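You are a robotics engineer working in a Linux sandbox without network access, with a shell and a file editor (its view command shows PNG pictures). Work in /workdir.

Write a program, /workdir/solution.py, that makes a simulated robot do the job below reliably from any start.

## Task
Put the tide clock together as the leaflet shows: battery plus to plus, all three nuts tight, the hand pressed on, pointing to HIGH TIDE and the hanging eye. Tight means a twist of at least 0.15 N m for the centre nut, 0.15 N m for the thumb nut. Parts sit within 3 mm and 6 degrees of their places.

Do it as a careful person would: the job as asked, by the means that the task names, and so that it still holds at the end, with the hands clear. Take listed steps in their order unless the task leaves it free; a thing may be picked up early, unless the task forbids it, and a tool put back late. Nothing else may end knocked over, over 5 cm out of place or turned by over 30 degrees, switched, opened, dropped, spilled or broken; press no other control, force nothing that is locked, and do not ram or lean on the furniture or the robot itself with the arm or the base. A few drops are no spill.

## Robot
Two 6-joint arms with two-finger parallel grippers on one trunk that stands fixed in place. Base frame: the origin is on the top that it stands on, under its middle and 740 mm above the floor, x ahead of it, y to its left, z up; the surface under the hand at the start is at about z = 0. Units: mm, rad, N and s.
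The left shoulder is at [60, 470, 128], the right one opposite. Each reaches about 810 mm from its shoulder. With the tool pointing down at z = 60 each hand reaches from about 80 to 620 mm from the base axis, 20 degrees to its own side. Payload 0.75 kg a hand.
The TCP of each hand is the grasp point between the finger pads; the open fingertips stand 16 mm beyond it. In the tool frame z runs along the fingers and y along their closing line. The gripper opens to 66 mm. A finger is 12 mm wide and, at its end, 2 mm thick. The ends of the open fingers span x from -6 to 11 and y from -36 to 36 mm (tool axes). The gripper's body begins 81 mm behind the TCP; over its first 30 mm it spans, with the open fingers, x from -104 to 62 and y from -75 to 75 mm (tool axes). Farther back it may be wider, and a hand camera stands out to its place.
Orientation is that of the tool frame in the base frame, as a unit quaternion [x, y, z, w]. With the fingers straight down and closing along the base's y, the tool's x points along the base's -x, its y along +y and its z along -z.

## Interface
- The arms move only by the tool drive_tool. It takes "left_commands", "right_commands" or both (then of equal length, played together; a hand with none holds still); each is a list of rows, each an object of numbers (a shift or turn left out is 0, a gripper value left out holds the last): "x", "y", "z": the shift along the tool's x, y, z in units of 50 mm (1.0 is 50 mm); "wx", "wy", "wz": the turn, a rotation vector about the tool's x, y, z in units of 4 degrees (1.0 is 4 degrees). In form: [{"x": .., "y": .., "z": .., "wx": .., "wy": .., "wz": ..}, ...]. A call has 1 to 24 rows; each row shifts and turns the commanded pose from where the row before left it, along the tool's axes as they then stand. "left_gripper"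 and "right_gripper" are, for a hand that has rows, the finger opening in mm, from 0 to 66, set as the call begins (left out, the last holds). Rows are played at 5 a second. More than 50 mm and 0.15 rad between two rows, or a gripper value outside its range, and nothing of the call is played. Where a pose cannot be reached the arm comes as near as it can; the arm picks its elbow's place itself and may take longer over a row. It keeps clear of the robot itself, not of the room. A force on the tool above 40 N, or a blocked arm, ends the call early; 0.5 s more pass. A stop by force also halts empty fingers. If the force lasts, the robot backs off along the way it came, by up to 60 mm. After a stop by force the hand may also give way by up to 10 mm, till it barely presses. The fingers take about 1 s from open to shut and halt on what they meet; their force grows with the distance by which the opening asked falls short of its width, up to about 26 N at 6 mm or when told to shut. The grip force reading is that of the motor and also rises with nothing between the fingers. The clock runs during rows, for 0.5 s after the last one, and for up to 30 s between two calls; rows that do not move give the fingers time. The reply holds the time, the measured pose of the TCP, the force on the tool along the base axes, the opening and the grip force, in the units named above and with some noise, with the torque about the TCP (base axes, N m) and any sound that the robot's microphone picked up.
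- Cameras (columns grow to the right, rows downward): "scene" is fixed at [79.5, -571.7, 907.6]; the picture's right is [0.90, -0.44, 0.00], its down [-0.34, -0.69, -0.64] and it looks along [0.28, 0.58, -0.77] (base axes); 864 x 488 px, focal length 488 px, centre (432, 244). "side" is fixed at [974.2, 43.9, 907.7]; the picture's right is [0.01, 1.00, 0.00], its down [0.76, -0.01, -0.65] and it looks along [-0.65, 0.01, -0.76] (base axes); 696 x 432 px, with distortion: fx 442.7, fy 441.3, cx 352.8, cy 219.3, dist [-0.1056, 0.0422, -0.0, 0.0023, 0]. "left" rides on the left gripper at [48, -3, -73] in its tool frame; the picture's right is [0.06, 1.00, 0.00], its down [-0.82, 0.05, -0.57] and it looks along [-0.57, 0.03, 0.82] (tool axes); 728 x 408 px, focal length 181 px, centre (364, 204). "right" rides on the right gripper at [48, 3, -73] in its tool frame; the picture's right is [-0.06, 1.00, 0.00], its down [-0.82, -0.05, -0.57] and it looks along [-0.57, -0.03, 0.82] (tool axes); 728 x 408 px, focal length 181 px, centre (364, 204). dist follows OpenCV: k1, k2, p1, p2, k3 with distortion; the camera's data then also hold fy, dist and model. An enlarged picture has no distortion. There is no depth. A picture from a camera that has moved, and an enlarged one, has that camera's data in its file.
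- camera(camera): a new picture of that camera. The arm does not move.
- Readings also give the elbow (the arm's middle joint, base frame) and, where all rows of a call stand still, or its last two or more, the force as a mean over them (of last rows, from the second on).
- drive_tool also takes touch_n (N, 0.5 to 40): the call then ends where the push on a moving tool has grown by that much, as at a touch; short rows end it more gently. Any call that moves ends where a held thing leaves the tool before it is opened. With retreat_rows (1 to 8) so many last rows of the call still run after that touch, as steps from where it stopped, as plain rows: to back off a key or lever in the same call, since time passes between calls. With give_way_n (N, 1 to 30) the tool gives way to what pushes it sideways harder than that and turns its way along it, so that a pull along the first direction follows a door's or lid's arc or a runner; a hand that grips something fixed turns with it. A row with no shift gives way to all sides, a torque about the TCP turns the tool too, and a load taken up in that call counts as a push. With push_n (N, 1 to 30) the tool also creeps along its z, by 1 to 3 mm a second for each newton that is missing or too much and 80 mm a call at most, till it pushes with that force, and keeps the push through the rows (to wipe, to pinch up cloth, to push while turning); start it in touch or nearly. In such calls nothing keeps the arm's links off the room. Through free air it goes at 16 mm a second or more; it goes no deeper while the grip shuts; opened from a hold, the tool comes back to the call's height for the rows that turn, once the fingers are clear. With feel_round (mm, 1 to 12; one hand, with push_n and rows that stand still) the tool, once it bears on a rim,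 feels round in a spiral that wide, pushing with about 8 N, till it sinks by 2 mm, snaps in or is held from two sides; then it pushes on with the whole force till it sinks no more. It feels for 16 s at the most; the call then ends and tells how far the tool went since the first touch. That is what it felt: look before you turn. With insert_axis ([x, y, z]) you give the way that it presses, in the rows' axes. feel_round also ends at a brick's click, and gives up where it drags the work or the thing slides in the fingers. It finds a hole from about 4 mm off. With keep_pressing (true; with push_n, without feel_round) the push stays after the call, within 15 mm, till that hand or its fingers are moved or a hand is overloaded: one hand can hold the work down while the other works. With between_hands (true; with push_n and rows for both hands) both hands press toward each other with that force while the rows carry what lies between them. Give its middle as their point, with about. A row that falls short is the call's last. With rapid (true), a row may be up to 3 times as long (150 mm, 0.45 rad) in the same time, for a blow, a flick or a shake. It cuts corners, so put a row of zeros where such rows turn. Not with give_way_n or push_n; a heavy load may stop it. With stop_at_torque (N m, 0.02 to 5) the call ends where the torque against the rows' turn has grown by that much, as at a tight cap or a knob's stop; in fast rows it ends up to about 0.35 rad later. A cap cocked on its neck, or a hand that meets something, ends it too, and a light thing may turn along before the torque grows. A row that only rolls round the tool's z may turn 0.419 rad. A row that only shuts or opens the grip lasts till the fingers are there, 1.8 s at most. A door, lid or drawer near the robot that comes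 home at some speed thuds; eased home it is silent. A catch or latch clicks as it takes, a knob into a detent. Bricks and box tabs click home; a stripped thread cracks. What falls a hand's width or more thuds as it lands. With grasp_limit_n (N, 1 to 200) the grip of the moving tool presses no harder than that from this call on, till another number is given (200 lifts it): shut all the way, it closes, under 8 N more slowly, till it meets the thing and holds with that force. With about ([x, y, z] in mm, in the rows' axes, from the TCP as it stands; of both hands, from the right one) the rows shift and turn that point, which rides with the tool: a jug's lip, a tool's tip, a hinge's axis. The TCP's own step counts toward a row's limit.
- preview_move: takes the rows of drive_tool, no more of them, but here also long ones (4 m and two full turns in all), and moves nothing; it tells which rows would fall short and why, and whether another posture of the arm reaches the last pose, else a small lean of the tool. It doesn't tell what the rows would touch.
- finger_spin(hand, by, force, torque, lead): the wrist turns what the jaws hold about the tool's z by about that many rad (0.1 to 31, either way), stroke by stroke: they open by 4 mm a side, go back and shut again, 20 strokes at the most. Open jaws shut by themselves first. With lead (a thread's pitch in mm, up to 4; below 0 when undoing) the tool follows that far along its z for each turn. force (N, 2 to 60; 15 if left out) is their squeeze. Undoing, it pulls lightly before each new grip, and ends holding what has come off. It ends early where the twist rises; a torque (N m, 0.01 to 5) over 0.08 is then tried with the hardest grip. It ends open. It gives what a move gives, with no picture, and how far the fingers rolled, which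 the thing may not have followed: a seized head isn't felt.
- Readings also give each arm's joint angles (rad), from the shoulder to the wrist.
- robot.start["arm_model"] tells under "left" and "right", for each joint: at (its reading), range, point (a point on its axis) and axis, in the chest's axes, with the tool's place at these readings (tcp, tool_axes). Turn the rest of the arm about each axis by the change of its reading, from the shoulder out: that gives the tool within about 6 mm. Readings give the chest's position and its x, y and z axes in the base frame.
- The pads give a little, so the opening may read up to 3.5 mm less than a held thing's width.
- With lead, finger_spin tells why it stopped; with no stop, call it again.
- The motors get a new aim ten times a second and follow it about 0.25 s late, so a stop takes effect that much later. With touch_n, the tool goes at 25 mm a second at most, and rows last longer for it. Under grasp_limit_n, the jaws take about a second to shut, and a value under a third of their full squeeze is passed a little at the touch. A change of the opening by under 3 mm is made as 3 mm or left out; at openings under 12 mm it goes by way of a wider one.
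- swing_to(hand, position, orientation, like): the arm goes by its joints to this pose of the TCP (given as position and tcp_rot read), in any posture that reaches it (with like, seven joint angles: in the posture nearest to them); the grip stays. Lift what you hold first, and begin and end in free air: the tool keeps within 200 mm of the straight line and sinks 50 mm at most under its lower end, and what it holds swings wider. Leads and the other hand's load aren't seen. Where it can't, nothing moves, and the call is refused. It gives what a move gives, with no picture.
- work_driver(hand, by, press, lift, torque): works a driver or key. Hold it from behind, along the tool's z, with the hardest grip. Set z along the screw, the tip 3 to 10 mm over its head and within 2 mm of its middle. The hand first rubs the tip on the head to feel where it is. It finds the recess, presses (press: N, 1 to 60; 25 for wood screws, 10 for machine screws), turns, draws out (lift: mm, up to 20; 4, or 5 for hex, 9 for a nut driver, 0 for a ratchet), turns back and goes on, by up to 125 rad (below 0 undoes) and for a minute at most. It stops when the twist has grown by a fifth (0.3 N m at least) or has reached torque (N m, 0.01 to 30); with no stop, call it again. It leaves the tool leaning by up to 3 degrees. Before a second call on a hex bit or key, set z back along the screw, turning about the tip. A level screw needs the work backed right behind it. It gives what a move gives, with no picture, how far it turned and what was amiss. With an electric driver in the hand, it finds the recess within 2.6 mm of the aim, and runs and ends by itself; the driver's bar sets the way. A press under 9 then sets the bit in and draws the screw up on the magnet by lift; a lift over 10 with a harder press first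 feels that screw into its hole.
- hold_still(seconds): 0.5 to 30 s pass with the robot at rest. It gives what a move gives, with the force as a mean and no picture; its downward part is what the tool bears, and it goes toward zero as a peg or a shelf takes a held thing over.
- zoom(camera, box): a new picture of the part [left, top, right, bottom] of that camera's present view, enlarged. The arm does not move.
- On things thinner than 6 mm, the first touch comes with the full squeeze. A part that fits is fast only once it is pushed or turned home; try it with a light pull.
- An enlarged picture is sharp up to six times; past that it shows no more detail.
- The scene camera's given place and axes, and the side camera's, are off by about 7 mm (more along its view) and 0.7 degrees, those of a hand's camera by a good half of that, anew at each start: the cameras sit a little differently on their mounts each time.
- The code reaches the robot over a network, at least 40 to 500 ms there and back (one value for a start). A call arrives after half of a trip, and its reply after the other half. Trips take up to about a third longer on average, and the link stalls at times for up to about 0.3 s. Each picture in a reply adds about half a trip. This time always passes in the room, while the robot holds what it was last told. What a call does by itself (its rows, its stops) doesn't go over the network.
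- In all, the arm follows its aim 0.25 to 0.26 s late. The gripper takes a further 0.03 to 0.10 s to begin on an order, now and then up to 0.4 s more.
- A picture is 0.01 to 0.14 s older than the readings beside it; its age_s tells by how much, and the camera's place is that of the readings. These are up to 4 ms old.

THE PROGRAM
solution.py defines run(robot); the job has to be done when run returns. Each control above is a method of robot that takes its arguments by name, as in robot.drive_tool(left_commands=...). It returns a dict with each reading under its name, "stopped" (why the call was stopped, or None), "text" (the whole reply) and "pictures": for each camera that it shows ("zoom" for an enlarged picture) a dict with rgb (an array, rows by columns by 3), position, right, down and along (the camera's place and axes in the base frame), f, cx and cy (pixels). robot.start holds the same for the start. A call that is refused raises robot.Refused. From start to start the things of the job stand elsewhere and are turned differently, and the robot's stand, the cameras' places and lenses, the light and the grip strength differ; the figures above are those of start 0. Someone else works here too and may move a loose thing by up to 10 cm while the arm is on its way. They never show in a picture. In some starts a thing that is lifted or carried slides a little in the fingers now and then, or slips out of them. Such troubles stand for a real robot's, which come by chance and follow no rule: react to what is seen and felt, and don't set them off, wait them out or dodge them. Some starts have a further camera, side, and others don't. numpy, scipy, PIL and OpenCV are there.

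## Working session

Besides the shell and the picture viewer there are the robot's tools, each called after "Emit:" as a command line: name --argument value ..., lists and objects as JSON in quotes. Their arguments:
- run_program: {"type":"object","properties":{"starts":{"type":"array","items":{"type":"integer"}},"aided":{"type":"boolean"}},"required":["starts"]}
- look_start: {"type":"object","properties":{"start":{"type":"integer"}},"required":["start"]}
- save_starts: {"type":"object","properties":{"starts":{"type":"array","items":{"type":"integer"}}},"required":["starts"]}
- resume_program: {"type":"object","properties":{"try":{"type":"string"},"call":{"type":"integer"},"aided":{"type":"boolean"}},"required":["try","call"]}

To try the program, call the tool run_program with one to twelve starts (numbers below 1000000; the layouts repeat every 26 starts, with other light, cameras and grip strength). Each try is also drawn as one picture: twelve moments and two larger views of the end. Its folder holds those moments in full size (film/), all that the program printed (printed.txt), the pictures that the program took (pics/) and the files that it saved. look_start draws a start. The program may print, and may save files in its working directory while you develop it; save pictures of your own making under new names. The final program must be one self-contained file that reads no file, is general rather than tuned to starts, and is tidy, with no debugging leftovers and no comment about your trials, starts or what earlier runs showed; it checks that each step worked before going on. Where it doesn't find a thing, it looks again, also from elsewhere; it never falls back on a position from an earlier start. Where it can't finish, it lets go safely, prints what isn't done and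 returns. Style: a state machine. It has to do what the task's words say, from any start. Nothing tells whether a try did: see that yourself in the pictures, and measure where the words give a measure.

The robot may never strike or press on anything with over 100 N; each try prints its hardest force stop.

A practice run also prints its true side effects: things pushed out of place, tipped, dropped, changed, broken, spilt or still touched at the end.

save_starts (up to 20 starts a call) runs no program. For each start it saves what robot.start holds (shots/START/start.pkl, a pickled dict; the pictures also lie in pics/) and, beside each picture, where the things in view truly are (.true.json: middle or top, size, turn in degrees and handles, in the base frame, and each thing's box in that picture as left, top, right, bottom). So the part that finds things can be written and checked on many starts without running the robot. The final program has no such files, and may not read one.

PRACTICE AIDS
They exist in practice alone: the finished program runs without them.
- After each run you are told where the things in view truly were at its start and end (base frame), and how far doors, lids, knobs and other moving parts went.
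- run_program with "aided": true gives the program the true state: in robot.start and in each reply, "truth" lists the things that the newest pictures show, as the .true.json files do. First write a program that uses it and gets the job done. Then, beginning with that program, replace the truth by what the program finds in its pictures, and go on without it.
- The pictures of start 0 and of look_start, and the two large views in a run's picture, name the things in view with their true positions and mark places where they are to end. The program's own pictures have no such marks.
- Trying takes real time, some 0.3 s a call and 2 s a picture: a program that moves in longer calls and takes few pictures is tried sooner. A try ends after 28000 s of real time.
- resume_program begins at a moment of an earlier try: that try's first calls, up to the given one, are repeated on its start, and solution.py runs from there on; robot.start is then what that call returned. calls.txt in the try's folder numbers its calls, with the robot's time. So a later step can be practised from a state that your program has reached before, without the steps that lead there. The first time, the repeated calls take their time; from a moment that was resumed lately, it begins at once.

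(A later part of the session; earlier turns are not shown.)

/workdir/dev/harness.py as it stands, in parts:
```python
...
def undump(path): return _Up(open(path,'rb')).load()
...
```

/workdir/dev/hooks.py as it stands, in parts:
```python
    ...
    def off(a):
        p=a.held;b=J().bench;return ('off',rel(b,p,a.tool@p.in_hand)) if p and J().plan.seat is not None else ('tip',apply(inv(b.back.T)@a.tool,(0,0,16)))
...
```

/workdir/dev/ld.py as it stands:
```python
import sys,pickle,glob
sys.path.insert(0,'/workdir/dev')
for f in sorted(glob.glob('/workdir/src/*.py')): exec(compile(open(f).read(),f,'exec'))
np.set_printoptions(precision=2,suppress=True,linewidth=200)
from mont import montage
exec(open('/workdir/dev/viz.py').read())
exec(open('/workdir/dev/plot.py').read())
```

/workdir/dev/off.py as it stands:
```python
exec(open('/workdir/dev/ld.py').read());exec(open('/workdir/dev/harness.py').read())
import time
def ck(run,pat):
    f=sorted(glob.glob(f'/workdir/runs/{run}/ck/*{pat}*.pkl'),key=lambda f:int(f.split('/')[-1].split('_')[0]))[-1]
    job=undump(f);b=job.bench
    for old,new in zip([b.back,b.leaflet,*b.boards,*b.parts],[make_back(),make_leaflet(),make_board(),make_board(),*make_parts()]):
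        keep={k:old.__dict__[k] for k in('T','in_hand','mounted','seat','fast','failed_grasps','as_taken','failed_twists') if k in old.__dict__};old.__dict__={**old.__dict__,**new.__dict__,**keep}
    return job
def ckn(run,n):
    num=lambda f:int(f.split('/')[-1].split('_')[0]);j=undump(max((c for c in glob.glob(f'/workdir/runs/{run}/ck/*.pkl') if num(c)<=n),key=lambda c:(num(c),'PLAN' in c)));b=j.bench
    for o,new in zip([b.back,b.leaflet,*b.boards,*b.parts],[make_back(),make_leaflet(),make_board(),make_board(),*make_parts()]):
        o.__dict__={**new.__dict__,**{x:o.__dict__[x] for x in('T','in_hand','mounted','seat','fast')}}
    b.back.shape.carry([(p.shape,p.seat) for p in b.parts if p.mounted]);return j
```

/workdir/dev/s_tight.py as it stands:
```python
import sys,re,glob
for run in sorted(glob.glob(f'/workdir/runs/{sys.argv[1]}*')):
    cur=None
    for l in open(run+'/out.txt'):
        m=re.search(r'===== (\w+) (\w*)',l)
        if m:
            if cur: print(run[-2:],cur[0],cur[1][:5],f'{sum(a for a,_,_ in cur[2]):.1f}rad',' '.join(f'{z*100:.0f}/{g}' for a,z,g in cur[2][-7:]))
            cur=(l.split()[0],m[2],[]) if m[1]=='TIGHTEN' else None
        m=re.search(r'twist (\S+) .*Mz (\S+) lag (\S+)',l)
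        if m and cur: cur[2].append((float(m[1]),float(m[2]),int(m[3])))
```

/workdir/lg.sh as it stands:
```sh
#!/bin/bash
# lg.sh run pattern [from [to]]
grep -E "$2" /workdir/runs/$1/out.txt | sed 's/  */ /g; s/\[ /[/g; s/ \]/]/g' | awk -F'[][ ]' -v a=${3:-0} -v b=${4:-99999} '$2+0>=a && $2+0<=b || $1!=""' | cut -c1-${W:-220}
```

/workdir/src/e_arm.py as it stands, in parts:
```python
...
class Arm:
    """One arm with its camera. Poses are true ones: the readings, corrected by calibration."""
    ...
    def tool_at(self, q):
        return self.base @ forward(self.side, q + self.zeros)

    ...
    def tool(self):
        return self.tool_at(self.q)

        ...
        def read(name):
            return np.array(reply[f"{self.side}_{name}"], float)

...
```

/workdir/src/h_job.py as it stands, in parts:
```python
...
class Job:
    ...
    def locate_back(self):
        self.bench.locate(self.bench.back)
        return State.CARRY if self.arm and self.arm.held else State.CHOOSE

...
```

Emit:
run_program --starts '[13,17,21,40,41,42,44,45,46,48,49,1000]' --aided true

```text
start 13: the program ran to its end; ended at 1937 s after 840 calls; force stops 0; side effects: none; picture: runs/039_start13/film.png
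truly, at the start (base frame, mm): tide clock back middle [332.0, 82.0, 35.0], turned -93.0 degrees; clock movement middle [416.0, 552.0, 29.0], turned 62.0 degrees; tide dial middle [385.0, 371.0, 26.0], turned -88.0 degrees; porthole rim middle [372.0, -207.0, 27.0], turned -87.0 degrees; battery middle [215.0, 335.0, 15.0], turned -178.0 degrees; centre nut middle [314.0, -67.0, 9.0], turned -134.0 degrees; clock hand middle [389.0, 449.0, 14.0], turned 67.0 degrees; thumb nut middle [193.0, -266.0, 10.0], turned -148.0 degrees; thumb nut middle [221.0, -174.0, 15.0], turned -157.0 degrees; movement board middle [334.0, 390.0, 10.0], turned -88.0 degrees; porthole board middle [327.0, -210.0, 4.0], turned -87.0 degrees
truly, at the end (base frame, mm): tide clock back middle [329.0, 84.0, 35.0], turned -93.0 degrees; clock movement middle [331.0, 84.0, 43.0], turned -93.0 degrees; tide dial middle [322.0, 85.0, 43.0], turned -94.0 degrees; porthole rim middle [322.0, 84.0, 37.0], turned -93.0 degrees; battery middle [293.0, 87.0, 29.0], turned -94.0 degrees; centre nut middle [322.0, 85.0, 54.0], turned 62.0 degrees; clock hand middle [334.0, 84.0, 67.0], turned -93.0 degrees; thumb nut middle [326.0, 154.0, 63.0], turned 120.0 degrees; thumb nut middle [317.0, 16.0, 62.0], turned -17.0 degrees; movement board middle [335.0, 390.0, 10.0], turned -88.0 degrees; porthole board middle [327.0, -210.0, 4.0], turned -87.0 degrees
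PICK: the fingers missed the hand
The tide clock is put together.
calls 840 t 1937 END None

start 17: the program ran to its end; ended at 2245 s after 991 calls; force stops 0; side effects: none; picture: runs/039_start17/film.png
truly, at the start (base frame, mm): tide clock back middle [334.0, 109.0, 35.0], turned -91.0 degrees; clock movement middle [281.0, 464.0, 33.0], turned -175.0 degrees; tide dial middle [395.0, 353.0, 26.0], turned -89.0 degrees; porthole rim middle [381.0, -179.0, 27.0], turned -95.0 degrees; battery middle [114.0, 283.0, 7.0], turned 178.0 degrees; centre nut middle [370.0, -37.0, 10.0], turned -81.0 degrees; clock hand middle [439.0, 246.0, 14.0], turned -68.0 degrees; thumb nut middle [213.0, -200.0, 15.0], turned -142.0 degrees; thumb nut middle [143.0, -133.0, 7.0], turned -59.0 degrees; movement board middle [344.0, 373.0, 10.0], turned -89.0 degrees; porthole board middle [337.0, -175.0, 4.0], turned -95.0 degrees
truly, at the end (base frame, mm): tide clock back middle [325.0, 118.0, 35.0], turned -92.0 degrees; clock movement middle [326.0, 118.0, 43.0], turned -92.0 degrees; tide dial middle [317.0, 118.0, 43.0], turned -92.0 degrees; porthole rim middle [318.0, 118.0, 37.0], turned -92.0 degrees; battery middle [289.0, 119.0, 29.0], turned -92.0 degrees; centre nut middle [317.0, 118.0, 54.0], turned 110.0 degrees; clock hand middle [329.0, 118.0, 67.0], turned -92.0 degrees; thumb nut middle [320.0, 187.0, 63.0], turned 37.0 degrees; thumb nut middle [315.0, 49.0, 62.0], turned 73.0 degrees; movement board middle [344.0, 373.0, 10.0], turned -89.0 degrees; porthole board middle [337.0, -175.0, 4.0], turned -95.0 degrees
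truly, parts that move: radio tuning knob turns from 0 (shut) to 270 (open) degrees: 0 at the start, 0 to 0 on the way, 0 at the end; toy piano key C5 sharp slides from 0 (shut) to 8 (open) mm: -0 at the start, -0 to -0 on the way, -0 at the end; toy piano key C5 slides from 0 (shut) to 8 (open) mm: -0 at the start, -0 to -0 on the way, -0 at the end
The tide clock is put together.
calls 991 t 2245 END None

start 21: the program ran to its end; ended at 1874 s after 822 calls; force stops 0; side effects: none; picture: runs/039_start21/film.png
truly, at the start (base frame, mm): tide clock back middle [326.0, 90.0, 35.0], turned -94.0 degrees; clock movement middle [409.0, 258.0, 33.0], turned -48.0 degrees; tide dial middle [395.0, 360.0, 26.0], turned -91.0 degrees; porthole rim middle [338.0, -184.0, 27.0], turned -78.0 degrees; battery middle [142.0, 273.0, 7.0], turned 174.0 degrees; centre nut middle [190.0, -71.0, 10.0], turned -51.0 degrees; clock hand middle [270.0, 456.0, 14.0], turned -127.0 degrees; thumb nut middle [402.0, -93.0, 15.0], turned 92.0 degrees; thumb nut middle [210.0, -222.0, 15.0], turned 8.0 degrees; movement board middle [345.0, 381.0, 10.0], turned -91.0 degrees; porthole board middle [294.0, -193.0, 4.0], turned -78.0 degrees; toy piano key C5 middle [832.0, -399.0, 119.0], slid to -0.0 (shut 0.0, open 8.0)
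truly, at the end (base frame, mm): tide clock back middle [317.0, 92.0, 35.0], turned -96.0 degrees; clock movement middle [318.0, 92.0, 43.0], turned -96.0 degrees; tide dial middle [309.0, 93.0, 43.0], turned -96.0 degrees; porthole rim middle [310.0, 93.0, 37.0], turned -96.0 degrees; battery middle [280.0, 96.0, 29.0], turned -96.0 degrees; centre nut middle [309.0, 93.0, 54.0], turned 110.0 degrees; clock hand middle [321.0, 92.0, 67.0], turned -96.0 degrees; thumb nut middle [316.0, 162.0, 63.0], turned -52.0 degrees; thumb nut middle [302.0, 24.0, 62.0], turned 128.0 degrees; movement board middle [345.0, 381.0, 10.0], turned -91.0 degrees; porthole board middle [294.0, -194.0, 4.0], turned -78.0 degrees
truly, parts that move: toy piano key C5 slides from 0 (shut) to 8 (open) mm: -0 at the start, -0 to -0 on the way, -0 at the end
The tide clock is put together.
calls 822 t 1874 END None

start 40: the program ran to its end; ended at 2148 s after 942 calls; force stops 0; side effects: none; picture: runs/039_start40/film.png
truly, at the start (base frame, mm): tide clock back middle [316.0, 78.0, 35.0], turned -90.0 degrees; clock movement middle [264.0, 492.0, 33.0], turned 148.0 degrees; tide dial middle [383.0, 373.0, 26.0], turned -91.0 degrees; porthole rim middle [375.0, -106.0, 27.0], turned 95.0 degrees; battery middle [326.0, 292.0, 15.0], turned -157.0 degrees; centre nut middle [127.0, -82.0, 6.0], turned 166.0 degrees; clock hand middle [349.0, 533.0, 12.0], turned 136.0 degrees; thumb nut middle [318.0, -224.0, 15.0], turned 114.0 degrees; thumb nut middle [292.0, -271.0, 15.0], turned -163.0 degrees; movement board middle [334.0, 394.0, 10.0], turned -91.0 degrees; porthole board middle [335.0, -160.0, 4.0], turned -90.0 degrees; toy piano key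 C5 middle [832.0, -399.0, 119.0], slid to -0.0 (shut 0.0, open 8.0)
truly, at the end (base frame, mm): tide clock back middle [304.0, 87.0, 35.0], turned -93.0 degrees; clock movement middle [305.0, 87.0, 43.0], turned -92.0 degrees; tide dial middle [296.0, 88.0, 43.0], turned -92.0 degrees; porthole rim middle [297.0, 88.0, 37.0], turned -93.0 degrees; battery middle [267.0, 89.0, 29.0], turned -93.0 degrees; centre nut middle [296.0, 87.0, 54.0], turned -32.0 degrees; clock hand middle [308.0, 87.0, 67.0], turned -91.0 degrees; thumb nut middle [293.0, 18.0, 62.0], turned -88.0 degrees; thumb nut middle [300.0, 156.0, 63.0], turned 46.0 degrees; movement board middle [334.0, 394.0, 10.0], turned -91.0 degrees; porthole board middle [335.0, -160.0, 4.0], turned -90.0 degrees
truly, parts that move: toy piano key C5 slides from 0 (shut) to 8 (open) mm: -0 at the start, -0 to -0 on the way, -0 at the end
CARRY: the back isn't as it was
CARRY: the back isn't as it was
CARRY: the back isn't as it was
The tide clock is put together.
calls 942 t 2148 END None

start 41: the program ran to its end; ended at 2080 s after 856 calls; force stops 0; side effects: none; picture: runs/039_start41/film.png
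truly, at the start (base frame, mm): tide clock back middle [305.0, 100.0, 35.0], turned -90.0 degrees; clock movement middle [356.0, 479.0, 33.0], turned -3.0 degrees; tide dial middle [403.0, 357.0, 26.0], turned -91.0 degrees; porthole rim middle [384.0, -140.0, 27.0], turned -53.0 degrees; battery middle [144.0, 349.0, 7.0], turned 2.0 degrees; centre nut middle [347.0, -13.0, 10.0], turned 58.0 degrees; clock hand middle [443.0, 180.0, 6.0], turned -88.0 degrees; thumb nut middle [93.0, -146.0, 7.0], turned 10.0 degrees; thumb nut middle [273.0, -273.0, 15.0], turned -105.0 degrees; movement board middle [354.0, 377.0, 10.0], turned -91.0 degrees; porthole board middle [343.0, -154.0, 4.0], turned -89.0 degrees; tide clock leaflet middle [600.0, 100.0, 133.0], turned -90.0 degrees
truly, at the end (base frame, mm): tide clock back middle [297.0, 108.0, 35.0], turned -91.0 degrees; clock movement middle [299.0, 109.0, 43.0], turned -90.0 degrees; tide dial middle [290.0, 108.0, 43.0], turned -90.0 degrees; porthole rim middle [290.0, 109.0, 37.0], turned 89.0 degrees; battery middle [260.0, 109.0, 29.0], turned -92.0 degrees; centre nut middle [290.0, 109.0, 54.0], turned -158.0 degrees; clock hand middle [302.0, 109.0, 67.0], turned -90.0 degrees; thumb nut middle [290.0, 177.0, 63.0], turned -164.0 degrees; thumb nut middle [288.0, 39.0, 62.0], turned 70.0 degrees; movement board middle [354.0, 377.0, 10.0], turned -91.0 degrees; porthole board middle [343.0, -154.0, 4.0], turned -89.0 degrees
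The tide clock is put together.
calls 856 t 2079 END None

start 42: the program ran to its end; ended at 1898 s after 816 calls; force stops 0; side effects: none; picture: runs/039_start42/film.png
truly, at the start (base frame, mm): tide clock back middle [342.0, 92.0, 35.0], turned -98.0 degrees; clock movement middle [386.0, 287.0, 33.0], turned 158.0 degrees; tide dial middle [370.0, 382.0, 26.0], turned -86.0 degrees; porthole rim middle [385.0, -114.0, 27.0], turned 26.0 degrees; battery middle [193.0, 351.0, 15.0], turned -77.0 degrees; centre nut middle [208.0, -78.0, 14.0], turned -166.0 degrees; clock hand middle [438.0, 419.0, 14.0], turned -19.0 degrees; thumb nut middle [269.0, -240.0, 15.0], turned 178.0 degrees; thumb nut middle [228.0, -273.0, 15.0], turned 73.0 degrees; movement board middle [318.0, 398.0, 10.0], turned -86.0 degrees; porthole board middle [330.0, -163.0, 4.0], turned -86.0 degrees
truly, at the end (base frame, mm): tide clock back middle [334.0, 94.0, 35.0], turned -100.0 degrees; clock movement middle [336.0, 94.0, 43.0], turned -100.0 degrees; tide dial middle [327.0, 95.0, 43.0], turned -99.0 degrees; porthole rim middle [327.0, 96.0, 37.0], turned 80.0 degrees; battery middle [298.0, 101.0, 29.0], turned -99.0 degrees; centre nut middle [327.0, 95.0, 54.0], turned 6.0 degrees; clock hand middle [339.0, 93.0, 67.0], turned -99.0 degrees; thumb nut middle [315.0, 28.0, 62.0], turned -64.0 degrees; thumb nut middle [338.0, 164.0, 63.0], turned -57.0 degrees; movement board middle [318.0, 398.0, 10.0], turned -86.0 degrees; porthole board middle [330.0, -163.0, 4.0], turned -86.0 degrees
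The tide clock is put together.
calls 816 t 1898 END None

start 44: the program ran to its end; ended at 2312 s after 999 calls; force stops 0; side effects: none; picture: runs/039_start44/film.png
truly, at the start (base frame, mm): tide clock back middle [305.0, 50.0, 35.0], turned -90.0 degrees; clock movement middle [284.0, 463.0, 30.0], turned -17.0 degrees; tide dial middle [385.0, 290.0, 26.0], turned -90.0 degrees; porthole rim middle [389.0, -243.0, 27.0], turned 115.0 degrees; battery middle [117.0, 244.0, 7.0], turned 42.0 degrees; centre nut middle [58.0, -60.0, 6.0], turned 95.0 degrees; clock hand middle [482.0, 237.0, 5.0], turned -77.0 degrees; thumb nut middle [405.0, -80.0, 7.0], turned -122.0 degrees; thumb nut middle [256.0, -200.0, 15.0], turned -49.0 degrees; movement board middle [335.0, 310.0, 10.0], turned -90.0 degrees; porthole board middle [356.0, -249.0, 4.0], turned -90.0 degrees; toy piano key C5 middle [832.0, -449.0, 119.0], slid to -0.0 (shut 0.0, open 8.0)
truly, at the end (base frame, mm): tide clock back middle [307.0, 49.0, 35.0], turned -93.0 degrees; clock movement middle [308.0, 49.0, 43.0], turned -93.0 degrees; tide dial middle [299.0, 49.0, 43.0], turned -94.0 degrees; porthole rim middle [300.0, 50.0, 37.0], turned -93.0 degrees; battery middle [271.0, 51.0, 29.0], turned -93.0 degrees; centre nut middle [299.0, 49.0, 54.0], turned -160.0 degrees; clock hand middle [311.0, 49.0, 67.0], turned -92.0 degrees; thumb nut middle [303.0, 119.0, 63.0], turned 47.0 degrees; thumb nut middle [296.0, -19.0, 62.0], turned 51.0 degrees; movement board middle [335.0, 310.0, 10.0], turned -90.0 degrees; porthole board middle [356.0, -249.0, 4.0], turned -90.0 degrees
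truly, parts that move: toy piano key C5 slides from 0 (shut) to 8 (open) mm: -0 at the start, -0 to -0 on the way, -0 at the end; radio tuning knob turns from 0 (shut) to 270 (open) degrees: 0 at the start, 0 to 0 on the way, 0 at the end; radio volume knob turns from 0 (shut) to 270 (open) degrees: 0 at the start, 0 to 0 on the way, 0 at the end
The tide clock is put together.
calls 999 t 2312 END None

start 45: the program ran to its end; ended at 2602 s after 1055 calls; force stops 0; side effects: none; picture: runs/039_start45/film.png
truly, at the start (base frame, mm): tide clock back middle [351.0, 118.0, 35.0], turned -82.0 degrees; clock movement middle [214.0, 521.0, 33.0], turned 94.0 degrees; tide dial middle [358.0, 375.0, 26.0], turned -88.0 degrees; porthole rim middle [374.0, -129.0, 27.0], turned 74.0 degrees; battery middle [354.0, 292.0, 15.0], turned 138.0 degrees; centre nut middle [137.0, 37.0, 6.0], turned 26.0 degrees; clock hand middle [325.0, 513.0, 14.0], turned 33.0 degrees; thumb nut middle [88.0, -107.0, 7.0], turned 145.0 degrees; thumb nut middle [230.0, -170.0, 15.0], turned -97.0 degrees; movement board middle [307.0, 393.0, 10.0], turned -88.0 degrees; porthole board middle [341.0, -153.0, 4.0], turned -92.0 degrees
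truly, at the end (base frame, mm): tide clock back middle [342.0, 118.0, 35.0], turned -80.0 degrees; clock movement middle [343.0, 118.0, 43.0], turned -80.0 degrees; tide dial middle [335.0, 117.0, 43.0], turned -80.0 degrees; porthole rim middle [335.0, 117.0, 37.0], turned 100.0 degrees; battery middle [306.0, 112.0, 29.0], turned -80.0 degrees; centre nut middle [334.0, 117.0, 54.0], turned -152.0 degrees; clock hand middle [346.0, 119.0, 67.0], turned -79.0 degrees; thumb nut middle [322.0, 185.0, 63.0], turned -31.0 degrees; thumb nut middle [346.0, 49.0, 62.0], turned 73.0 degrees; movement board middle [307.0, 393.0, 10.0], turned -88.0 degrees; porthole board middle [341.0, -153.0, 4.0], turned -92.0 degrees
ALIGN: the back isn't as it was
ALIGN: the back isn't as it was
ALIGN: the back isn't as it was
ALIGN: the right arm can't reach [280. 102. 107.]
ALIGN: the right arm can't reach [281. 101. 107.]
PICK: the fingers missed the thumb nut
The tide clock is put together.
calls 1055 t 2602 END None

start 46: the program ran to its end; ended at 2388 s after 943 calls; force stops 0; side effects: none; picture: runs/039_start46/film.png
truly, at the start (base frame, mm): tide clock back middle [346.0, 107.0, 35.0], turned -93.0 degrees; clock movement middle [440.0, 559.0, 25.0], turned 82.0 degrees; tide dial middle [385.0, 340.0, 26.0], turned -90.0 degrees; porthole rim middle [392.0, -139.0, 27.0], turned -126.0 degrees; battery middle [225.0, 378.0, 15.0], turned -144.0 degrees; centre nut middle [221.0, -83.0, 14.0], turned 85.0 degrees; clock hand middle [470.0, 193.0, 6.0], turned 13.0 degrees; thumb nut middle [91.0, -123.0, 7.0], turned 82.0 degrees; thumb nut middle [181.0, -300.0, 7.0], turned -65.0 degrees; movement board middle [335.0, 360.0, 10.0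], turned -90.0 degrees; porthole board middle [335.0, -160.0, 4.0], turned -90.0 degrees; tide clock leaflet middle [600.0, 100.0, 133.0], turned -90.0 degrees
truly, at the end (base frame, mm): tide clock back middle [344.0, 110.0, 35.0], turned -93.0 degrees; clock movement middle [345.0, 110.0, 43.0], turned -94.0 degrees; tide dial middle [336.0, 110.0, 43.0], turned -94.0 degrees; porthole rim middle [335.0, 110.0, 37.0], turned -93.0 degrees; battery middle [307.0, 112.0, 29.0], turned -94.0 degrees; centre nut middle [336.0, 111.0, 54.0], turned -110.0 degrees; clock hand middle [348.0, 110.0, 67.0], turned -93.0 degrees; thumb nut middle [340.0, 180.0, 63.0], turned -103.0 degrees; thumb nut middle [332.0, 42.0, 62.0], turned 91.0 degrees; movement board middle [335.0, 360.0, 10.0], turned -90.0 degrees; porthole board middle [335.0, -160.0, 4.0], turned -90.0 degrees
truly, parts that move: radio tuning knob turns from 0 (shut) to 270 (open) degrees: 0 at the start, 0 to 0 on the way, 0 at the end; radio volume knob turns from 0 (shut) to 270 (open) degrees: 0 at the start, 0 to 0 on the way, 0 at the end
ALIGN: the left arm was stopped: stopped in row 12 (left hand): the held thing left the tool; the
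PICK: the left arm was stopped: stopped in row 9 (left hand): the held thing left the tool; the 
CARRY: the back isn't as it was
CARRY: the back isn't as it was
CARRY: the rim isn't to be seen in the fingers
RECOVER: the right arm was stopped: stopped in row 4 (right hand): the held thing left the tool; th
PICK: the fingers missed the thumb nut
TIGHTEN: the left arm can't reach [340. 195.  70.]
The tide clock is put together.
calls 943 t 2388 END None

start 48: the program ran to its end; ended at 2143 s after 846 calls; force stops 0; side effects: none; picture: runs/039_start48/film.png
truly, at the start (base frame, mm): tide clock back middle [335.0, 97.0, 35.0], turned -92.0 degrees; clock movement middle [214.0, 473.0, 33.0], turned 44.0 degrees; tide dial middle [385.0, 340.0, 26.0], turned -90.0 degrees; porthole rim middle [350.0, -161.0, 27.0], turned 32.0 degrees; battery middle [234.0, 289.0, 15.0], turned 64.0 degrees; centre nut middle [139.0, 16.0, 6.0], turned 161.0 degrees; clock hand middle [347.0, 573.0, 6.0], turned 156.0 degrees; thumb nut middle [462.0, 3.0, 7.0], turned 89.0 degrees; thumb nut middle [227.0, -229.0, 15.0], turned -91.0 degrees; movement board middle [335.0, 360.0, 10.0], turned -90.0 degrees; porthole board middle [291.0, -146.0, 4.0], turned -90.0 degrees; toy piano key C5 middle [832.0, -399.0, 119.0], slid to -0.0 (shut 0.0, open 8.0)
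truly, at the end (base frame, mm): tide clock back middle [325.0, 101.0, 35.0], turned -95.0 degrees; clock movement middle [326.0, 101.0, 43.0], turned -95.0 degrees; tide dial middle [318.0, 101.0, 43.0], turned -96.0 degrees; porthole rim middle [318.0, 101.0, 37.0], turned 85.0 degrees; battery middle [288.0, 104.0, 29.0], turned -95.0 degrees; centre nut middle [317.0, 102.0, 54.0], turned -27.0 degrees; clock hand middle [329.0, 101.0, 67.0], turned -95.0 degrees; thumb nut middle [324.0, 170.0, 63.0], turned -5.0 degrees; thumb nut middle [311.0, 33.0, 62.0], turned 63.0 degrees; movement board middle [335.0, 360.0, 10.0], turned -90.0 degrees; porthole board middle [291.0, -146.0, 4.0], turned -90.0 degrees
truly, parts that move: toy piano key C5 slides from 0 (shut) to 8 (open) mm: -0 at the start, -0 to -0 on the way, -0 at the end; radio tuning knob turns from 0 (shut) to 270 (open) degrees: 0 at the start, 0 to 0 on the way, 0 at the end
TIGHTEN: the left arm can't reach [303.  36.  74.]
The tide clock is put together.
calls 846 t 2142 END None

start 49: the program ran to its end; ended at 2196 s after 898 calls; force stops 0; side effects: none; picture: runs/039_start49/film.png
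truly, at the start (base frame, mm): tide clock back middle [346.0, 105.0, 35.0], turned -83.0 degrees; clock movement middle [222.0, 484.0, 33.0], turned 25.0 degrees; tide dial middle [385.0, 340.0, 26.0], turned -90.0 degrees; porthole rim middle [365.0, -208.0, 27.0], turned -78.0 degrees; battery middle [234.0, 319.0, 15.0], turned 101.0 degrees; centre nut middle [129.0, 34.0, 6.0], turned -65.0 degrees; clock hand middle [456.0, 297.0, 14.0], turned -103.0 degrees; thumb nut middle [240.0, -251.0, 15.0], turned -151.0 degrees; thumb nut middle [110.0, -132.0, 7.0], turned -167.0 degrees; porthole board middle [335.0, -160.0, 4.0], turned -90.0 degrees; tide clock leaflet middle [599.0, 75.0, 133.0], turned -91.0 degrees; movement board middle [335.0, 360.0, 10.0], turned -90.0 degrees
truly, at the end (base frame, mm): tide clock back middle [340.0, 102.0, 35.0], turned -85.0 degrees; clock movement middle [342.0, 102.0, 43.0], turned -85.0 degrees; tide dial middle [332.0, 101.0, 43.0], turned -83.0 degrees; porthole rim middle [333.0, 101.0, 37.0], turned -84.0 degrees; battery middle [304.0, 99.0, 29.0], turned -85.0 degrees; centre nut middle [333.0, 101.0, 54.0], turned 114.0 degrees; clock hand middle [344.0, 102.0, 67.0], turned -84.0 degrees; thumb nut middle [339.0, 33.0, 62.0], turned -22.0 degrees; thumb nut middle [326.0, 170.0, 63.0], turned 21.0 degrees; movement board middle [335.0, 360.0, 10.0], turned -90.0 degrees; porthole board middle [335.0, -160.0, 4.0], turned -90.0 degrees
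ALIGN: the back isn't as it was
LOCATE_BACK: the right arm was stopped: stopped in row 6 (right hand): the arm was blocked; the command
The tide clock is put together.
calls 898 t 2196 END None

start 1000: the program ran to its end; ended at 2062 s after 840 calls; force stops 0; side effects: none; picture: runs/039_start1000/film.png
truly, at the start (base frame, mm): tide clock back middle [341.0, 116.0, 35.0], turned -87.0 degrees; clock movement middle [273.0, 461.0, 33.0], turned 26.0 degrees; tide dial middle [385.0, 340.0, 26.0], turned -90.0 degrees; porthole rim middle [339.0, -175.0, 27.0], turned -88.0 degrees; battery middle [136.0, 286.0, 7.0], turned -64.0 degrees; centre nut middle [106.0, 36.0, 6.0], turned 38.0 degrees; clock hand middle [413.0, 488.0, 14.0], turned 34.0 degrees; thumb nut middle [548.0, -161.0, 7.0], turned 130.0 degrees; thumb nut middle [250.0, -272.0, 15.0], turned -180.0 degrees; movement board middle [335.0, 360.0, 10.0], turned -90.0 degrees; porthole board middle [294.0, -177.0, 4.0], turned -88.0 degrees; tide clock leaflet middle [593.0, 95.0, 133.0], turned -90.0 degrees
truly, at the end (base frame, mm): tide clock back middle [337.0, 117.0, 35.0], turned -91.0 degrees; clock movement middle [339.0, 116.0, 43.0], turned -91.0 degrees; tide dial middle [330.0, 116.0, 43.0], turned -90.0 degrees; porthole rim middle [329.0, 118.0, 37.0], turned -91.0 degrees; battery middle [300.0, 117.0, 29.0], turned -91.0 degrees; centre nut middle [330.0, 116.0, 54.0], turned 123.0 degrees; clock hand middle [342.0, 116.0, 67.0], turned -90.0 degrees; thumb nut middle [331.0, 186.0, 63.0], turned -96.0 degrees; thumb nut middle [328.0, 48.0, 62.0], turned -19.0 degrees; movement board middle [335.0, 360.0, 10.0], turned -90.0 degrees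; porthole board middle [294.0, -177.0, 4.0], turned -88.0 degrees
truly, parts that move: toy piano key C5 sharp slides from 0 (shut) to 8 (open) mm: -0 at the start, -0 to -0 on the way, -0 at the end; toy piano key C5 slides from 0 (shut) to 8 (open) mm: -0 at the start, -0 to -0 on the way, -0 at the end; toy piano key D5 sharp slides from 0 (shut) to 8 (open) mm: -0 at the start, -0 to -0 on the way, -0 at the end; toy piano key D5 slides from 0 (shut) to 8 (open) mm: -0 at the start, -0 to -0 on the way, -0 at the end
ALIGN: the back isn't as it was
LOCATE_BACK: the right arm was stopped: stopped in row 5 (right hand): the arm was blocked; the command
The tide clock is put together.
calls 840 t 2062 END None
```

```bash
cd /workdir; cat src/*.py > solution.py; cp -r src tmp/src_039; grep -c "INJECT knock" runs/039_*/out.txt | tr '\n' ' '; for s in 49 1000; do echo; echo == $s; grep -B9 -A8 "the arm was blocked" runs/039_start$s/out.txt | sed 's/  */ /g' | cut -c1-230; done; python3 dev/s_tight.py 039 | cut -c1-260
```

```text
runs/039_start1000/out.txt:0 runs/039_start13/out.txt:0 runs/039_start17/out.txt:1 runs/039_start21/out.txt:0 runs/039_start40/out.txt:1 runs/039_start41/out.txt:1 runs/039_start42/out.txt:0 runs/039_start44/out.txt:1 runs/039_start45/out.txt:2 runs/039_start46/out.txt:1 runs/039_start48/out.txt:1 runs/039_start49/out.txt:0 
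== 49
[439 1086] descend right [-0.28 0.1 0.5 0.2 -0.11 0.04] F [ 1.2 2.2 -2.5]
[440 1089] descend right [ 1.24 -2.11 0.32 0.12 0.07 0.2 ] F [ 1.4 1.7 -2.2]
[441 1092] descend right [-1.87 1.27 1.11 -0.09 -0.01 0.08] F [ 0.9 0.5 -2.1]
[442 1096] descend right [ 3.66 -0.46 7.52 0.46 0.48 0.15] F [ 1.9 5.1 -2.3]
[443 1099] descend right [-0.96 -0.04 -2.9 -0.05 -0.19 -0.09] F [-0.1 1. -1.6]
[444 1099] load rim 0.81 change [-0.15 -0.23 -0.1 -0.48 0.31 -0.07] vs plan [ 0.38 0.14 -0.29 0.46 0.79 -2.96] w 3.5
[445 1099] TROUBLE the back isn't as it was
[445 1099] ===== RECOVER rim cpu 213
[446 1103] ===== LOCATE_BACK rim cpu 213
[447 1105] < drive_tool {'stopped': 'stopped in row 6 (right hand): the arm was blocked'}
[447 1105] TROUBLE the right arm was stopped: stopped in row 6 (right hand): the arm was blocked; the commanded pose is now the measured one
[447 1105] ===== RECOVER rim cpu 213
[448 1107] ===== LOCATE_BACK rim cpu 213
[455 1119] inspect back [338.82 108.71 -0.47 6.63 0. ] marks [0.86] [[344, 104, 35, -84]]
[455 1119] ===== CARRY rim cpu 220
[458 1135] load rim 0.81 change [-0.05 0.08 0.05 0.12 0.15 -0.06] vs plan [ 0.43 0.09 -0.19 0.31 0.83 -2.84] w 3.5
[459 1135] stands None 0.77 389 [ 0.02 -0.07 0.01] [[344, 104, 35, -84]]
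[459 1135] ===== ALIGN rim cpu 221
[460 1140] descend right [ 6.48 -0.02 10.69 0.12 1.37 -0.5 ] F [ 1.6 1.2 -2.4]

== 1000
[431 1072] descend right [-3.06 -1.08 -4.45 0.02 -0.4 0.17] F [-0.5 -0.6 -3.1]
[432 1075] descend right [-3.48 2.05 -5.05 -0.44 -0.64 -0.02] F [ 0.6 1.2 -1.2]
[433 1078] descend right [-0.64 0.91 -2.15 -0.18 -0.43 -0.19] F [ 1.5 1.2 -1.7]
[434 1082] descend right [-0.14 0.75 -2.34 -0.03 -0. -0.04] F [ 0.9 1.1 -1.3]
[435 1085] descend right [-0.51 -0.13 -0.43 -0.07 -0.26 0.03] F [-0.1 2.5 -2.6]
[436 1085] load rim 0.71 change [-0.09 -0.07 -0. -0.11 0.2 0. ] vs plan [-0.47 0.25 -0.33 0.83 0.97 -4.27] w 3.8
[437 1085] TROUBLE the back isn't as it was
[437 1085] ===== RECOVER rim cpu 260
[438 1089] ===== LOCATE_BACK rim cpu 260
[439 1091] < drive_tool {'stopped': 'stopped in row 5 (right hand): the arm was blocked'}
[439 1091] TROUBLE the right arm was stopped: stopped in row 5 (right hand): the arm was blocked; the commanded pose is now the measured one
[439 1091] ===== RECOVER rim cpu 261
[440 1093] ===== LOCATE_BACK rim cpu 261
[447 1106] inspect back [337.56 117.88 -0.08 1.25 0. ] marks [0.73] [[339, 115, 35, -89]]
[447 1106] ===== CARRY rim cpu 268
[450 1123] load rim 0.77 change [-1.02 -0.59 0.14 -1.15 1.95 -0.06] vs plan [-0.88 0.2 -0.07 0.58 3.21 -4.07] w 3.8
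[451 1123] stands None 0.8 188 [0.03 0.3 0.01] [[339, 115, 35, -89]]
[451 1123] ===== ALIGN rim cpu 270
[452 1128] descend right [11.75 -0.91 16.75 0.78 1.96 -0.9 ] F [ 1.2 3.3 -2. ]
00 [291 centr 5.5rad 2/12 3/14 0/23 3/15 2/17 1/16 2/20
00 [334 centr 1.0rad 8/18 7/22 17/28 36/43 42/44
00 [600 thumb 5.6rad 2/1 6/5 5/8 4/2 3/4 6/5 5/4
00 [638 thumb 3.4rad 5/3 5/4 5/7 6/9 24/15 35/26 32/25
00 [764 thumb 5.8rad 4/0 9/1 4/-3 4/-5 6/3 4/-2 4/1
00 [806 thumb 2.4rad 5/-2 10/3 12/1 11/5 8/-9 10/4 32/18
13 [331 centr 5.6rad 4/2 2/5 7/-1 5/0 5/0 2/2 17/12
13 [374 centr 0.4rad 23/16 30/23 27/20
13 [603 thumb 2.5rad 2/15 -1/6 3/14 3/14 5/4 7/6 1/8
13 [645 thumb 4.8rad 2/3 6/5 2/7 3/7 17/20 24/20 28/23
13 [770 thumb 5.7rad 2/8 4/10 7/18 5/16 9/15 7/18 6/11
13 [809 thumb 1.6rad 15/16 5/10 6/19 15/17 9/20 29/30 35/39
17 [322 centr 5.5rad 7/9 5/9 6/16 5/14 8/13 2/10 7/15
17 [366 centr 1.2rad 3/14 -2/13 6/15 19/24 29/28
17 [646 thumb 5.7rad 2/4 7/10 6/7 8/7 4/3 7/9 6/11
17 [691 thumb 5.5rad 6/3 5/3 6/9 1/7 3/4 5/7 7/10
17 [730 thumb 3.3rad 6/2 4/6 6/8 4/10 12/10 23/21 22/13
17 [770 thumb 0.3rad 25/22 21/22
17 [799 thumb 0.3rad 26/27 27/27
17 [916 thumb 5.7rad 1/9 7/10 3/3 4/1 9/8 4/4 3/9
17 [954 thumb 3.1rad 10/9 12/13 12/8 6/6 21/21 21/16 38/29
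21 [358 centr 5.2rad 3/0 3/-3 7/-7 13/6 31/19 34/24 30/20
21 [603 thumb 5.2rad -1/4 6/3 7/10 6/3 6/6 4/5 3/3
21 [639 thumb 4.0rad 4/6 5/4 7/7 4/9 19/19 30/23 30/24
21 [783 thumb 4.9rad 7/2 8/-1 8/-6 6/-6 11/5 30/19 34/23
40 [303 centr 5.5rad 2/2 5/0 6/8 6/4 -1/-2 6/5 1/5
40 [348 centr 2.0rad 0/1 4/2 1/3 4/3 26/16 34/23 38/22
40 [701 thumb 5.4rad 4/13 7/10 4/12 11/7 7/11 2/12 6/9
40 [739 thumb 3.8rad 5/8 8/3 2/6 9/10 24/22 29/29 35/31
40 [869 thumb 5.6rad 6/11 6/6 9/7 5/7 8/9 11/13 7/3
40 [907 thumb 2.2rad 6/9 7/7 12/15 20/13 21/16 33/24 41/33
41 [361 centr 5.1rad 3/-4 5/-1 1/-8 1/-6 26/17 34/11 36/21
41 [603 thumb 5.4rad 0/-4 0/-11 0/-4 6/3 0/-6 2/-1 6/-3
41 [645 thumb 2.9rad 4/0 4/-1 12/2 25/1 31/10 32/11 33/12
41 [784 thumb 5.0rad 4/-11 1/-3 6/-5 5/-1 9/-4 12/-1 3/-6
41 [821 thumb 2.2rad 14/3 10/6 16/5 18/4 17/9 29/17 41/26
42 [307 centr 4.4rad 4/3 6/11 5/9 7/10 5/6 6/11 6/2
42 [346 centr 0.9rad 4/17 4/15 15/16 30/28
42 [552 thumb 5.5rad 4/7 3/12 4/18 8/14 6/11 5/10 3/13
42 [591 thumb 5.2rad 2/10 3/8 5/9 8/6 3/10 5/11 13/14
42 [628 thumb 0.4rad 25/28 31/31
42 [741 thumb 5.5rad 8/22 6/17 6/17 4/15 9/20 7/20 4/16
42 [777 thumb 4.1rad 9/18 5/23 3/16 5/20 14/21 24/33 33/38
44 [337 centr 5.7rad 1/-1 0/11 -1/5 3/-1 2/7 11/12 28/25
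44 [406 centr 0.2rad 41/31
44 [733 thumb 5.5rad 3/-1 1/1 5/5 6/3 4/9 -1/4 4/2
44 [771 thumb 3.4rad 7/0 2/4 5/-2 7/8 23/14 33/26 32/23
44 [927 thumb 5.3rad 7/-6 4/1 -1/-1 4/1 4/-3 3/0 5/-2
44 [965 thumb 1.3rad 9/5 8/2 -1/-4 20/6 32/24 37/30
45 [334 centr 5.5rad 5/2 6/6 3/6 5/2 1/5 4/6 9/10
45 [377 centr 0.4rad 19/15 32/21
45 [788 thumb 5.7rad 4/5 1/-1 7/-1 1/-1 5/-1 5/3 6/3
45 [830 thumb 4.0rad 1/0 1/4 4/0 8/0 31/16 30/20 39/24
45 [1013 thumb 3.7rad 6/6 11/2 13/11 7/6 24/7 36/11 42/27
46 [377 centr 3.5rad 9/14 5/16 2/10 2/13 6/15 29/29 35/35
46 [717 thumb 5.6rad 5/5 0/7 4/4 1/1 3/5 5/4 6/6
46 [754 thumb 0.6rad 10/10 19/13 30/23
46 [867 thumb 5.4rad 3/5 3/5 2/3 0/3 -3/3 4/-1 -3/7
46 [904 thumb 2.7rad 8/2 13/8 10/7 15/11 24/17 28/23 34/29
48 [300 centr 5.7rad 0/3 4/8 4/8 3/14 0/12 1/12 27/25
48 [345 centr 0.2rad 39/32
48 [587 thumb 5.4rad 4/0 4/0 7/5 5/-2 2/-1 1/-1 0/-2
48 [624 thumb 1.2rad 2/2 3/4 6/9 21/17 25/26
48 [658 thumb 0.4rad 32/21 36/32 38/28
48 [772 thumb 5.5rad 0/-9 3/-9 4/-3 5/-4 4/-4 8/4 5/2
48 [811 thumb 2.5rad 6/1 5/5 -1/4 26/9 32/22 32/19 36/34
49 [311 centr 5.0rad 4/2 6/3 0/0 3/2 3/0 6/2 28/14
49 [611 thumb 5.7rad 5/12 2/13 3/7 5/12 -1/12 2/15 -2/3
49 [655 thumb 3.2rad 7/11 3/9 3/12 9/13 19/16 27/27 22/21
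49 [694 thumb 0.4rad 19/19 28/24
49 [816 thumb 5.6rad 7/7 4/14 5/8 2/4 3/14 5/13 3/14
49 [858 thumb 2.0rad 9/-2 13/10 1/11 31/19 31/25 34/29 40/36
```

```bash
cd /workdir; cat > tmp/t.py <<'E'
exec(open('/workdir/dev/off.py').read())
for s,ns in((49,['445_RECOVER','446_LOCATE_BACK','447_RECOVER','448_LOCATE_BACK']),(1000,['437_RECOVER','438_LOCATE_BACK','439_RECOVER','440_LOCATE_BACK'])):
  for n in ns:
    j=undump(f'/workdir/runs/039_start{s}/ck/{n}_rim.pkl');a=j.arm;np.set_printoptions(precision=3)
    print(s,n,a.q,a.aim,a.trail,a.tool[:3,3].round(),a.force,a.adrift)
    if n==ns[1]:
        def drive(self,aims,opening=None):
            for q in aims[:9]: print('    ',self.side,q,self.tool_at(q)[:3,3].round())
            raise SystemError
        Arm.drive=drive
        try: j.locate_back()
        except SystemError: pass
E
python3 tmp/t.py; W=160 ./lg.sh 039_start49 'plan|descend|stands|TROUBLE' 410 480; grep -h "plan rim" runs/039_*/out.txt | sed 's/  */ /g' | cut -c1-90
```

```text
49 445_RECOVER [ 1.072  0.782  0.861 -0.1    1.15   0.331] [ 1.071  0.766  0.857 -0.099  1.144  0.337] [-0.001 -0.021 -0.003  0.001 -0.005  0.003] [376.  73.  90.] [-0.1  1.  -1.6] False
49 446_LOCATE_BACK [ 1.071  0.784  0.681 -0.097  1.328  0.32 ] [ 1.068  0.728  0.669 -0.093  1.323  0.317] [-0.001 -0.021 -0.003  0.001 -0.005  0.003] [376.  71. 143.] [-2.3 -2.6 -7.4] False
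     right [ 1.011  0.685  0.733 -0.092  1.352  0.302] [399.  39. 183.]
     right [ 0.95   0.621  0.801 -0.087  1.366  0.283] [419.   5. 195.]
     right [ 0.889  0.558  0.869 -0.082  1.381  0.265] [436. -30. 206.]
     right [ 0.829  0.495  0.937 -0.077  1.396  0.247] [449. -65. 216.]
     right [ 0.768  0.431  1.005 -0.072  1.41   0.229] [ 459. -102.  225.]
     right [ 0.707  0.368  1.073 -0.067  1.425  0.21 ] [ 465. -138.  234.]
     right [ 0.647  0.305  1.141 -0.062  1.44   0.192] [ 467. -174.  241.]
     right [ 0.586  0.242  1.209 -0.057  1.454  0.174] [ 467. -210.  248.]
     right [ 0.525  0.178  1.277 -0.052  1.469  0.156] [ 463. -244.  253.]
49 447_RECOVER [ 0.87   0.705  0.905 -0.085  1.391  0.257] [ 0.87   0.705  0.905 -0.085  1.391  0.257] [-0.001 -0.021 -0.003  0.001 -0.005  0.003] [442. -40. 109.] [-5.3 -4.9 -4.1] True
49 448_LOCATE_BACK [ 0.868  0.697  0.74  -0.083  1.528  0.252] [ 0.872  0.66   0.729 -0.083  1.541  0.253] [-0.001 -0.021 -0.003  0.001 -0.005  0.003] [445. -39. 164.] [ 0.1  0.2 -8. ] True
1000 437_RECOVER [ 1.083  0.768  0.891 -0.07   1.104  0.47 ] [ 1.081  0.752  0.887 -0.069  1.097  0.476] [-0.002 -0.019  0.003 -0.001 -0.014  0.007] [371.  78.  88.] [-0.1  2.5 -2.6] False
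1000 438_LOCATE_BACK [ 1.077  0.763  0.735 -0.066  1.264  0.45 ] [ 1.077  0.705  0.724 -0.062  1.258  0.453] [-0.002 -0.019  0.003 -0.001 -0.014  0.007] [374.  76. 137.] [-0.9 -2.2 -7.1] False
     right [ 1.018  0.667  0.781 -0.059  1.289  0.425] [397.  45. 177.]
     right [ 0.958  0.608  0.843 -0.052  1.305  0.399] [417.  12. 188.]
     right [ 0.899  0.548  0.905 -0.046  1.321  0.374] [434. -21. 199.]
     right [ 0.839  0.489  0.968 -0.039  1.337  0.348] [447. -55. 209.]
     right [ 0.78   0.429  1.03  -0.032  1.353  0.323] [458. -90. 218.]
     right [ 0.72   0.37   1.092 -0.026  1.369  0.297] [ 465. -125.  227.]
     right [ 0.661  0.311  1.154 -0.019  1.385  0.272] [ 468. -160.  234.]
     right [ 0.602  0.251  1.216 -0.012  1.401  0.246] [ 469. -195.  241.]
     right [ 0.542  0.192  1.278 -0.006  1.417  0.221] [ 467. -228.  247.]
1000 439_RECOVER [ 0.891  0.739  0.909 -0.045  1.341  0.362] [ 0.891  0.739  0.909 -0.045  1.341  0.362] [-0.002 -0.019  0.003 -0.001 -0.014  0.007] [436. -25.  88.] [-0.8  0.8 -2.7] True
1000 440_LOCATE_BACK [ 0.861  0.726  0.726 -0.046  1.524  0.35 ] [ 0.894  0.692  0.714 -0.044  1.51   0.356] [-0.002 -0.019  0.003 -0.001 -0.014  0.007] [449. -38. 150.] [ 2.4  1.4 -3.9] True
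[423 1045] plan rim direct 2.84 right lean 20 19.5 [339.65 111.32 18.38 7.24 0.]
[427 1057] descend right [1.05 1.74 -0.75 -0.11 0.18 0.1] F [0.5 0.9 2.]
[428 1060] descend right [0.43 -2.13 1.69 -0.2 0.27 -0.13] F [0.4 0. 2.2]
[429 1063] descend right [-0.57 0.22 0.13 0.16 0.08 -0.09] F [0.4 0.3 2.1]
[432 1067] load rim 0.86 change [-0.95 -1.92 -1.2 -1.14 -0.81 2.68] vs plan [0.48 0.05 -0.3 0.13 0.14 -2.78] w 3.5
[434 1072] load rim 0.84 change [-0.09 -0.2 -0.24 -0.21 -0.04 0.13] vs plan [0.5 0.08 -0.24 0.26 0.24 -2.96] w 3.5
[435 1072] stands None 0.84 399 [-0.34 -0.49 -0.02] [[345, 106, 35, -84]]
[436 1077] descend right [7.49 0.72 8. 0.25 1.36 -0.4] F [1. 0.9 -1.1]
[437 1080] descend right [-2.03 -2.02 1.4 0.05 -0.14 -0.1] F [-0.2 1.3 -1.5]
[438 1083] descend right [0.95 1.46 -0.22 -0.12 0.27 -0.22] F [0.9 1.7 -2.4]
[439 1086] descend right [-0.28 0.1 0.5 0.2 -0.11 0.04] F [1.2 2.2 -2.5]
[440 1089] descend right [1.24 -2.11 0.32 0.12 0.07 0.2] F [1.4 1.7 -2.2]
[441 1092] descend right [-1.87 1.27 1.11 -0.09 -0.01 0.08] F [0.9 0.5 -2.1]
[442 1096] descend right [3.66 -0.46 7.52 0.46 0.48 0.15] F [1.9 5.1 -2.3]
[443 1099] descend right [-0.96 -0.04 -2.9 -0.05 -0.19 -0.09] F [-0.1 1. -1.6]
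[444 1099] load rim 0.81 change [-0.15 -0.23 -0.1 -0.48 0.31 -0.07] vs plan [0.38 0.14 -0.29 0.46 0.79 -2.96] w 3.5
[445 1099] TROUBLE the back isn't as it was
[447 1105] TROUBLE the right arm was stopped: stopped in row 6 (right hand): the arm was blocked; the commanded pose is now the measured one
[458 1135] load rim 0.81 change [-0.05 0.08 0.05 0.12 0.15 -0.06] vs plan [0.43 0.09 -0.19 0.31 0.83 -2.84] w 3.5
[459 1135] stands None 0.77 389 [0.02 -0.07 0.01] [[344, 104, 35, -84]]
[460 1140] descend right [6.48 -0.02 10.69 0.12 1.37 -0.5] F [1.6 1.2 -2.4]
[461 1143] descend right [3.36 0.56 4.95 0.11 0.24 -0.03] F [2.9 5. -1.4]
[462 1147] descend right [-2.65 -0.32 -5.57 0.12 -0.26 -0.2] F [0.8 0.9 -2.]
[463 1150] descend right [-0.5 -0.22 -1.54 0.08 0.02 0.33] F [0.8 1.3 -2.3]
[464 1153] descend right [0.11 -1.15 -2.34 0.08 -0.06 0.07] F [0.1 0.4 -2.4]
[465 1156] descend right [-2.24 0.31 1.27 0.02 -0.08 -0.29] F [1.4 1. -1.7]
[466 1159] descend right [2.53 0.62 2.93 0.08 0.4 -0.14] F [1. 1.6 -2.]
[467 1162] descend right [-1.69 0.14 -2.59 0.01 -0.13 0.29] F [0.7 0.7 -1.1]
[468 1165] descend right [-1.05 1. -1.56 -0.18 -0.29 0.08] F [1.2 1.1 -2.1]
[469 1165] load rim 0.82 change [-0.03 -0.08 -0.06 -0.13 0.06 -0.06] vs plan [0.46 0.09 -0.21 0.39 0.95 -2.8] w 3.5
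[470 1165] stands None 0.74 318 [-0.9 -1.64 0.03] [[344, 102, 35, -85]]
[471 1171] descend right [3.95 0.05 5.93 0.27 0.45 0.16] F [2.3 4.5 -1.8]
[472 1174] descend right [-2.39 0.22 -4.91 -0.08 -0.38 -0.16] F [0.9 1. -1.3]
[473 1177] descend right [-2.2 -1. -3.62 -0.37 -0.25 0.03] F [0.8 0.7 -1.9]
[474 1180] descend right [-1.34 1.1 -0.44 -0.05 -0.15 -0.01] F [0.5 1.3 -1.4]
[475 1183] descend right [0.47 1.78 -2.17 -0.03 -0.05 0.15] F [0.4 1.9 -2.4]
[476 1186] descend right [0.9 0.77 -1.73 -0.04 -0.06 0.02] F [0.7 0.7 -1.]
[477 1189] descend right [-0.68 0.43 -1.67 0.09 -0.06 -0.02] F [1. 1.1 -2.]
[478 1189] load rim 0.83 change [-0.17 -0.17 -0.08 -0.29 0.25 -0.01] vs plan [0.43 0.12 -0.2 0.47 1.33 -2.81] w 3.5
[479 1189] stands None 0.75 317 [-0.52 -1.58 0.01] [[343, 101, 35, -85]]
[480 1194] descend right [3.21 1.41 3.78 0.15 0.39 0.04] F [-2. -4.1 -4.2]
[407 1008] plan rim direct 2.7 right lean 20 19.5 [337.69 120.42 18.66 2.19 0. ]
[477 1110] plan rim direct 1.44 right lean 0 19.5 [316.69 77.48 18.42 -3.32 0. ]
[483 1140] plan rim direct 2.56 right lean 20 19.5 [330.42 112.36 18.13 -3.27 0. ]
[461 1053] plan rim direct 2.1 right lean 10 19.5 [316.52 90.62 18.52 -5.07 0. ]
[450 1012] plan rim direct 0.97 right lean 0 19.5 [294.13 77.4 18.26 175.03 0. ]
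[550 1267] plan rim direct 0.95 right lean 0 19.5 [294.02 77.15 18.3 175.11 0. ]
[444 1096] plan rim direct 2.12 right lean 10 19.5 [299.42 106.94 18.37 179.51 0. ]
[418 977] plan rim direct 2.07 right lean 10 19.5 [326.35 91.35 18.67 169.77 0. ]
[607 1420] plan rim direct 0.28 right lean 0 19.5 [ 301.24 57.11 18.08 -179.51 0. ]
[506 1197] plan rim direct 3.49 right lean 20 19.5 [ 334.25 112.95 18.32 -173.84 0. ]
[635 1558] plan rim direct 3.3 right lean 20 19.5 [ 333.23 110.32 18.16 -172.58 0. ]
[478 1216] plan rim direct 2.72 right lean 20 19.5 [344.09 119.73 18.4 177.64 0. ]
[523 1364] plan rim direct 0.18 left lean 0 19.5 [343.82 119.77 18.5 -2.29 0. ]
[445 1108] plan rim direct 2.28 right lean 10 19.5 [324. 101.5 18.26 178.09 0. ]
[423 1045] plan rim direct 2.84 right lean 20 19.5 [339.65 111.32 18.38 7.24 0. ]
```

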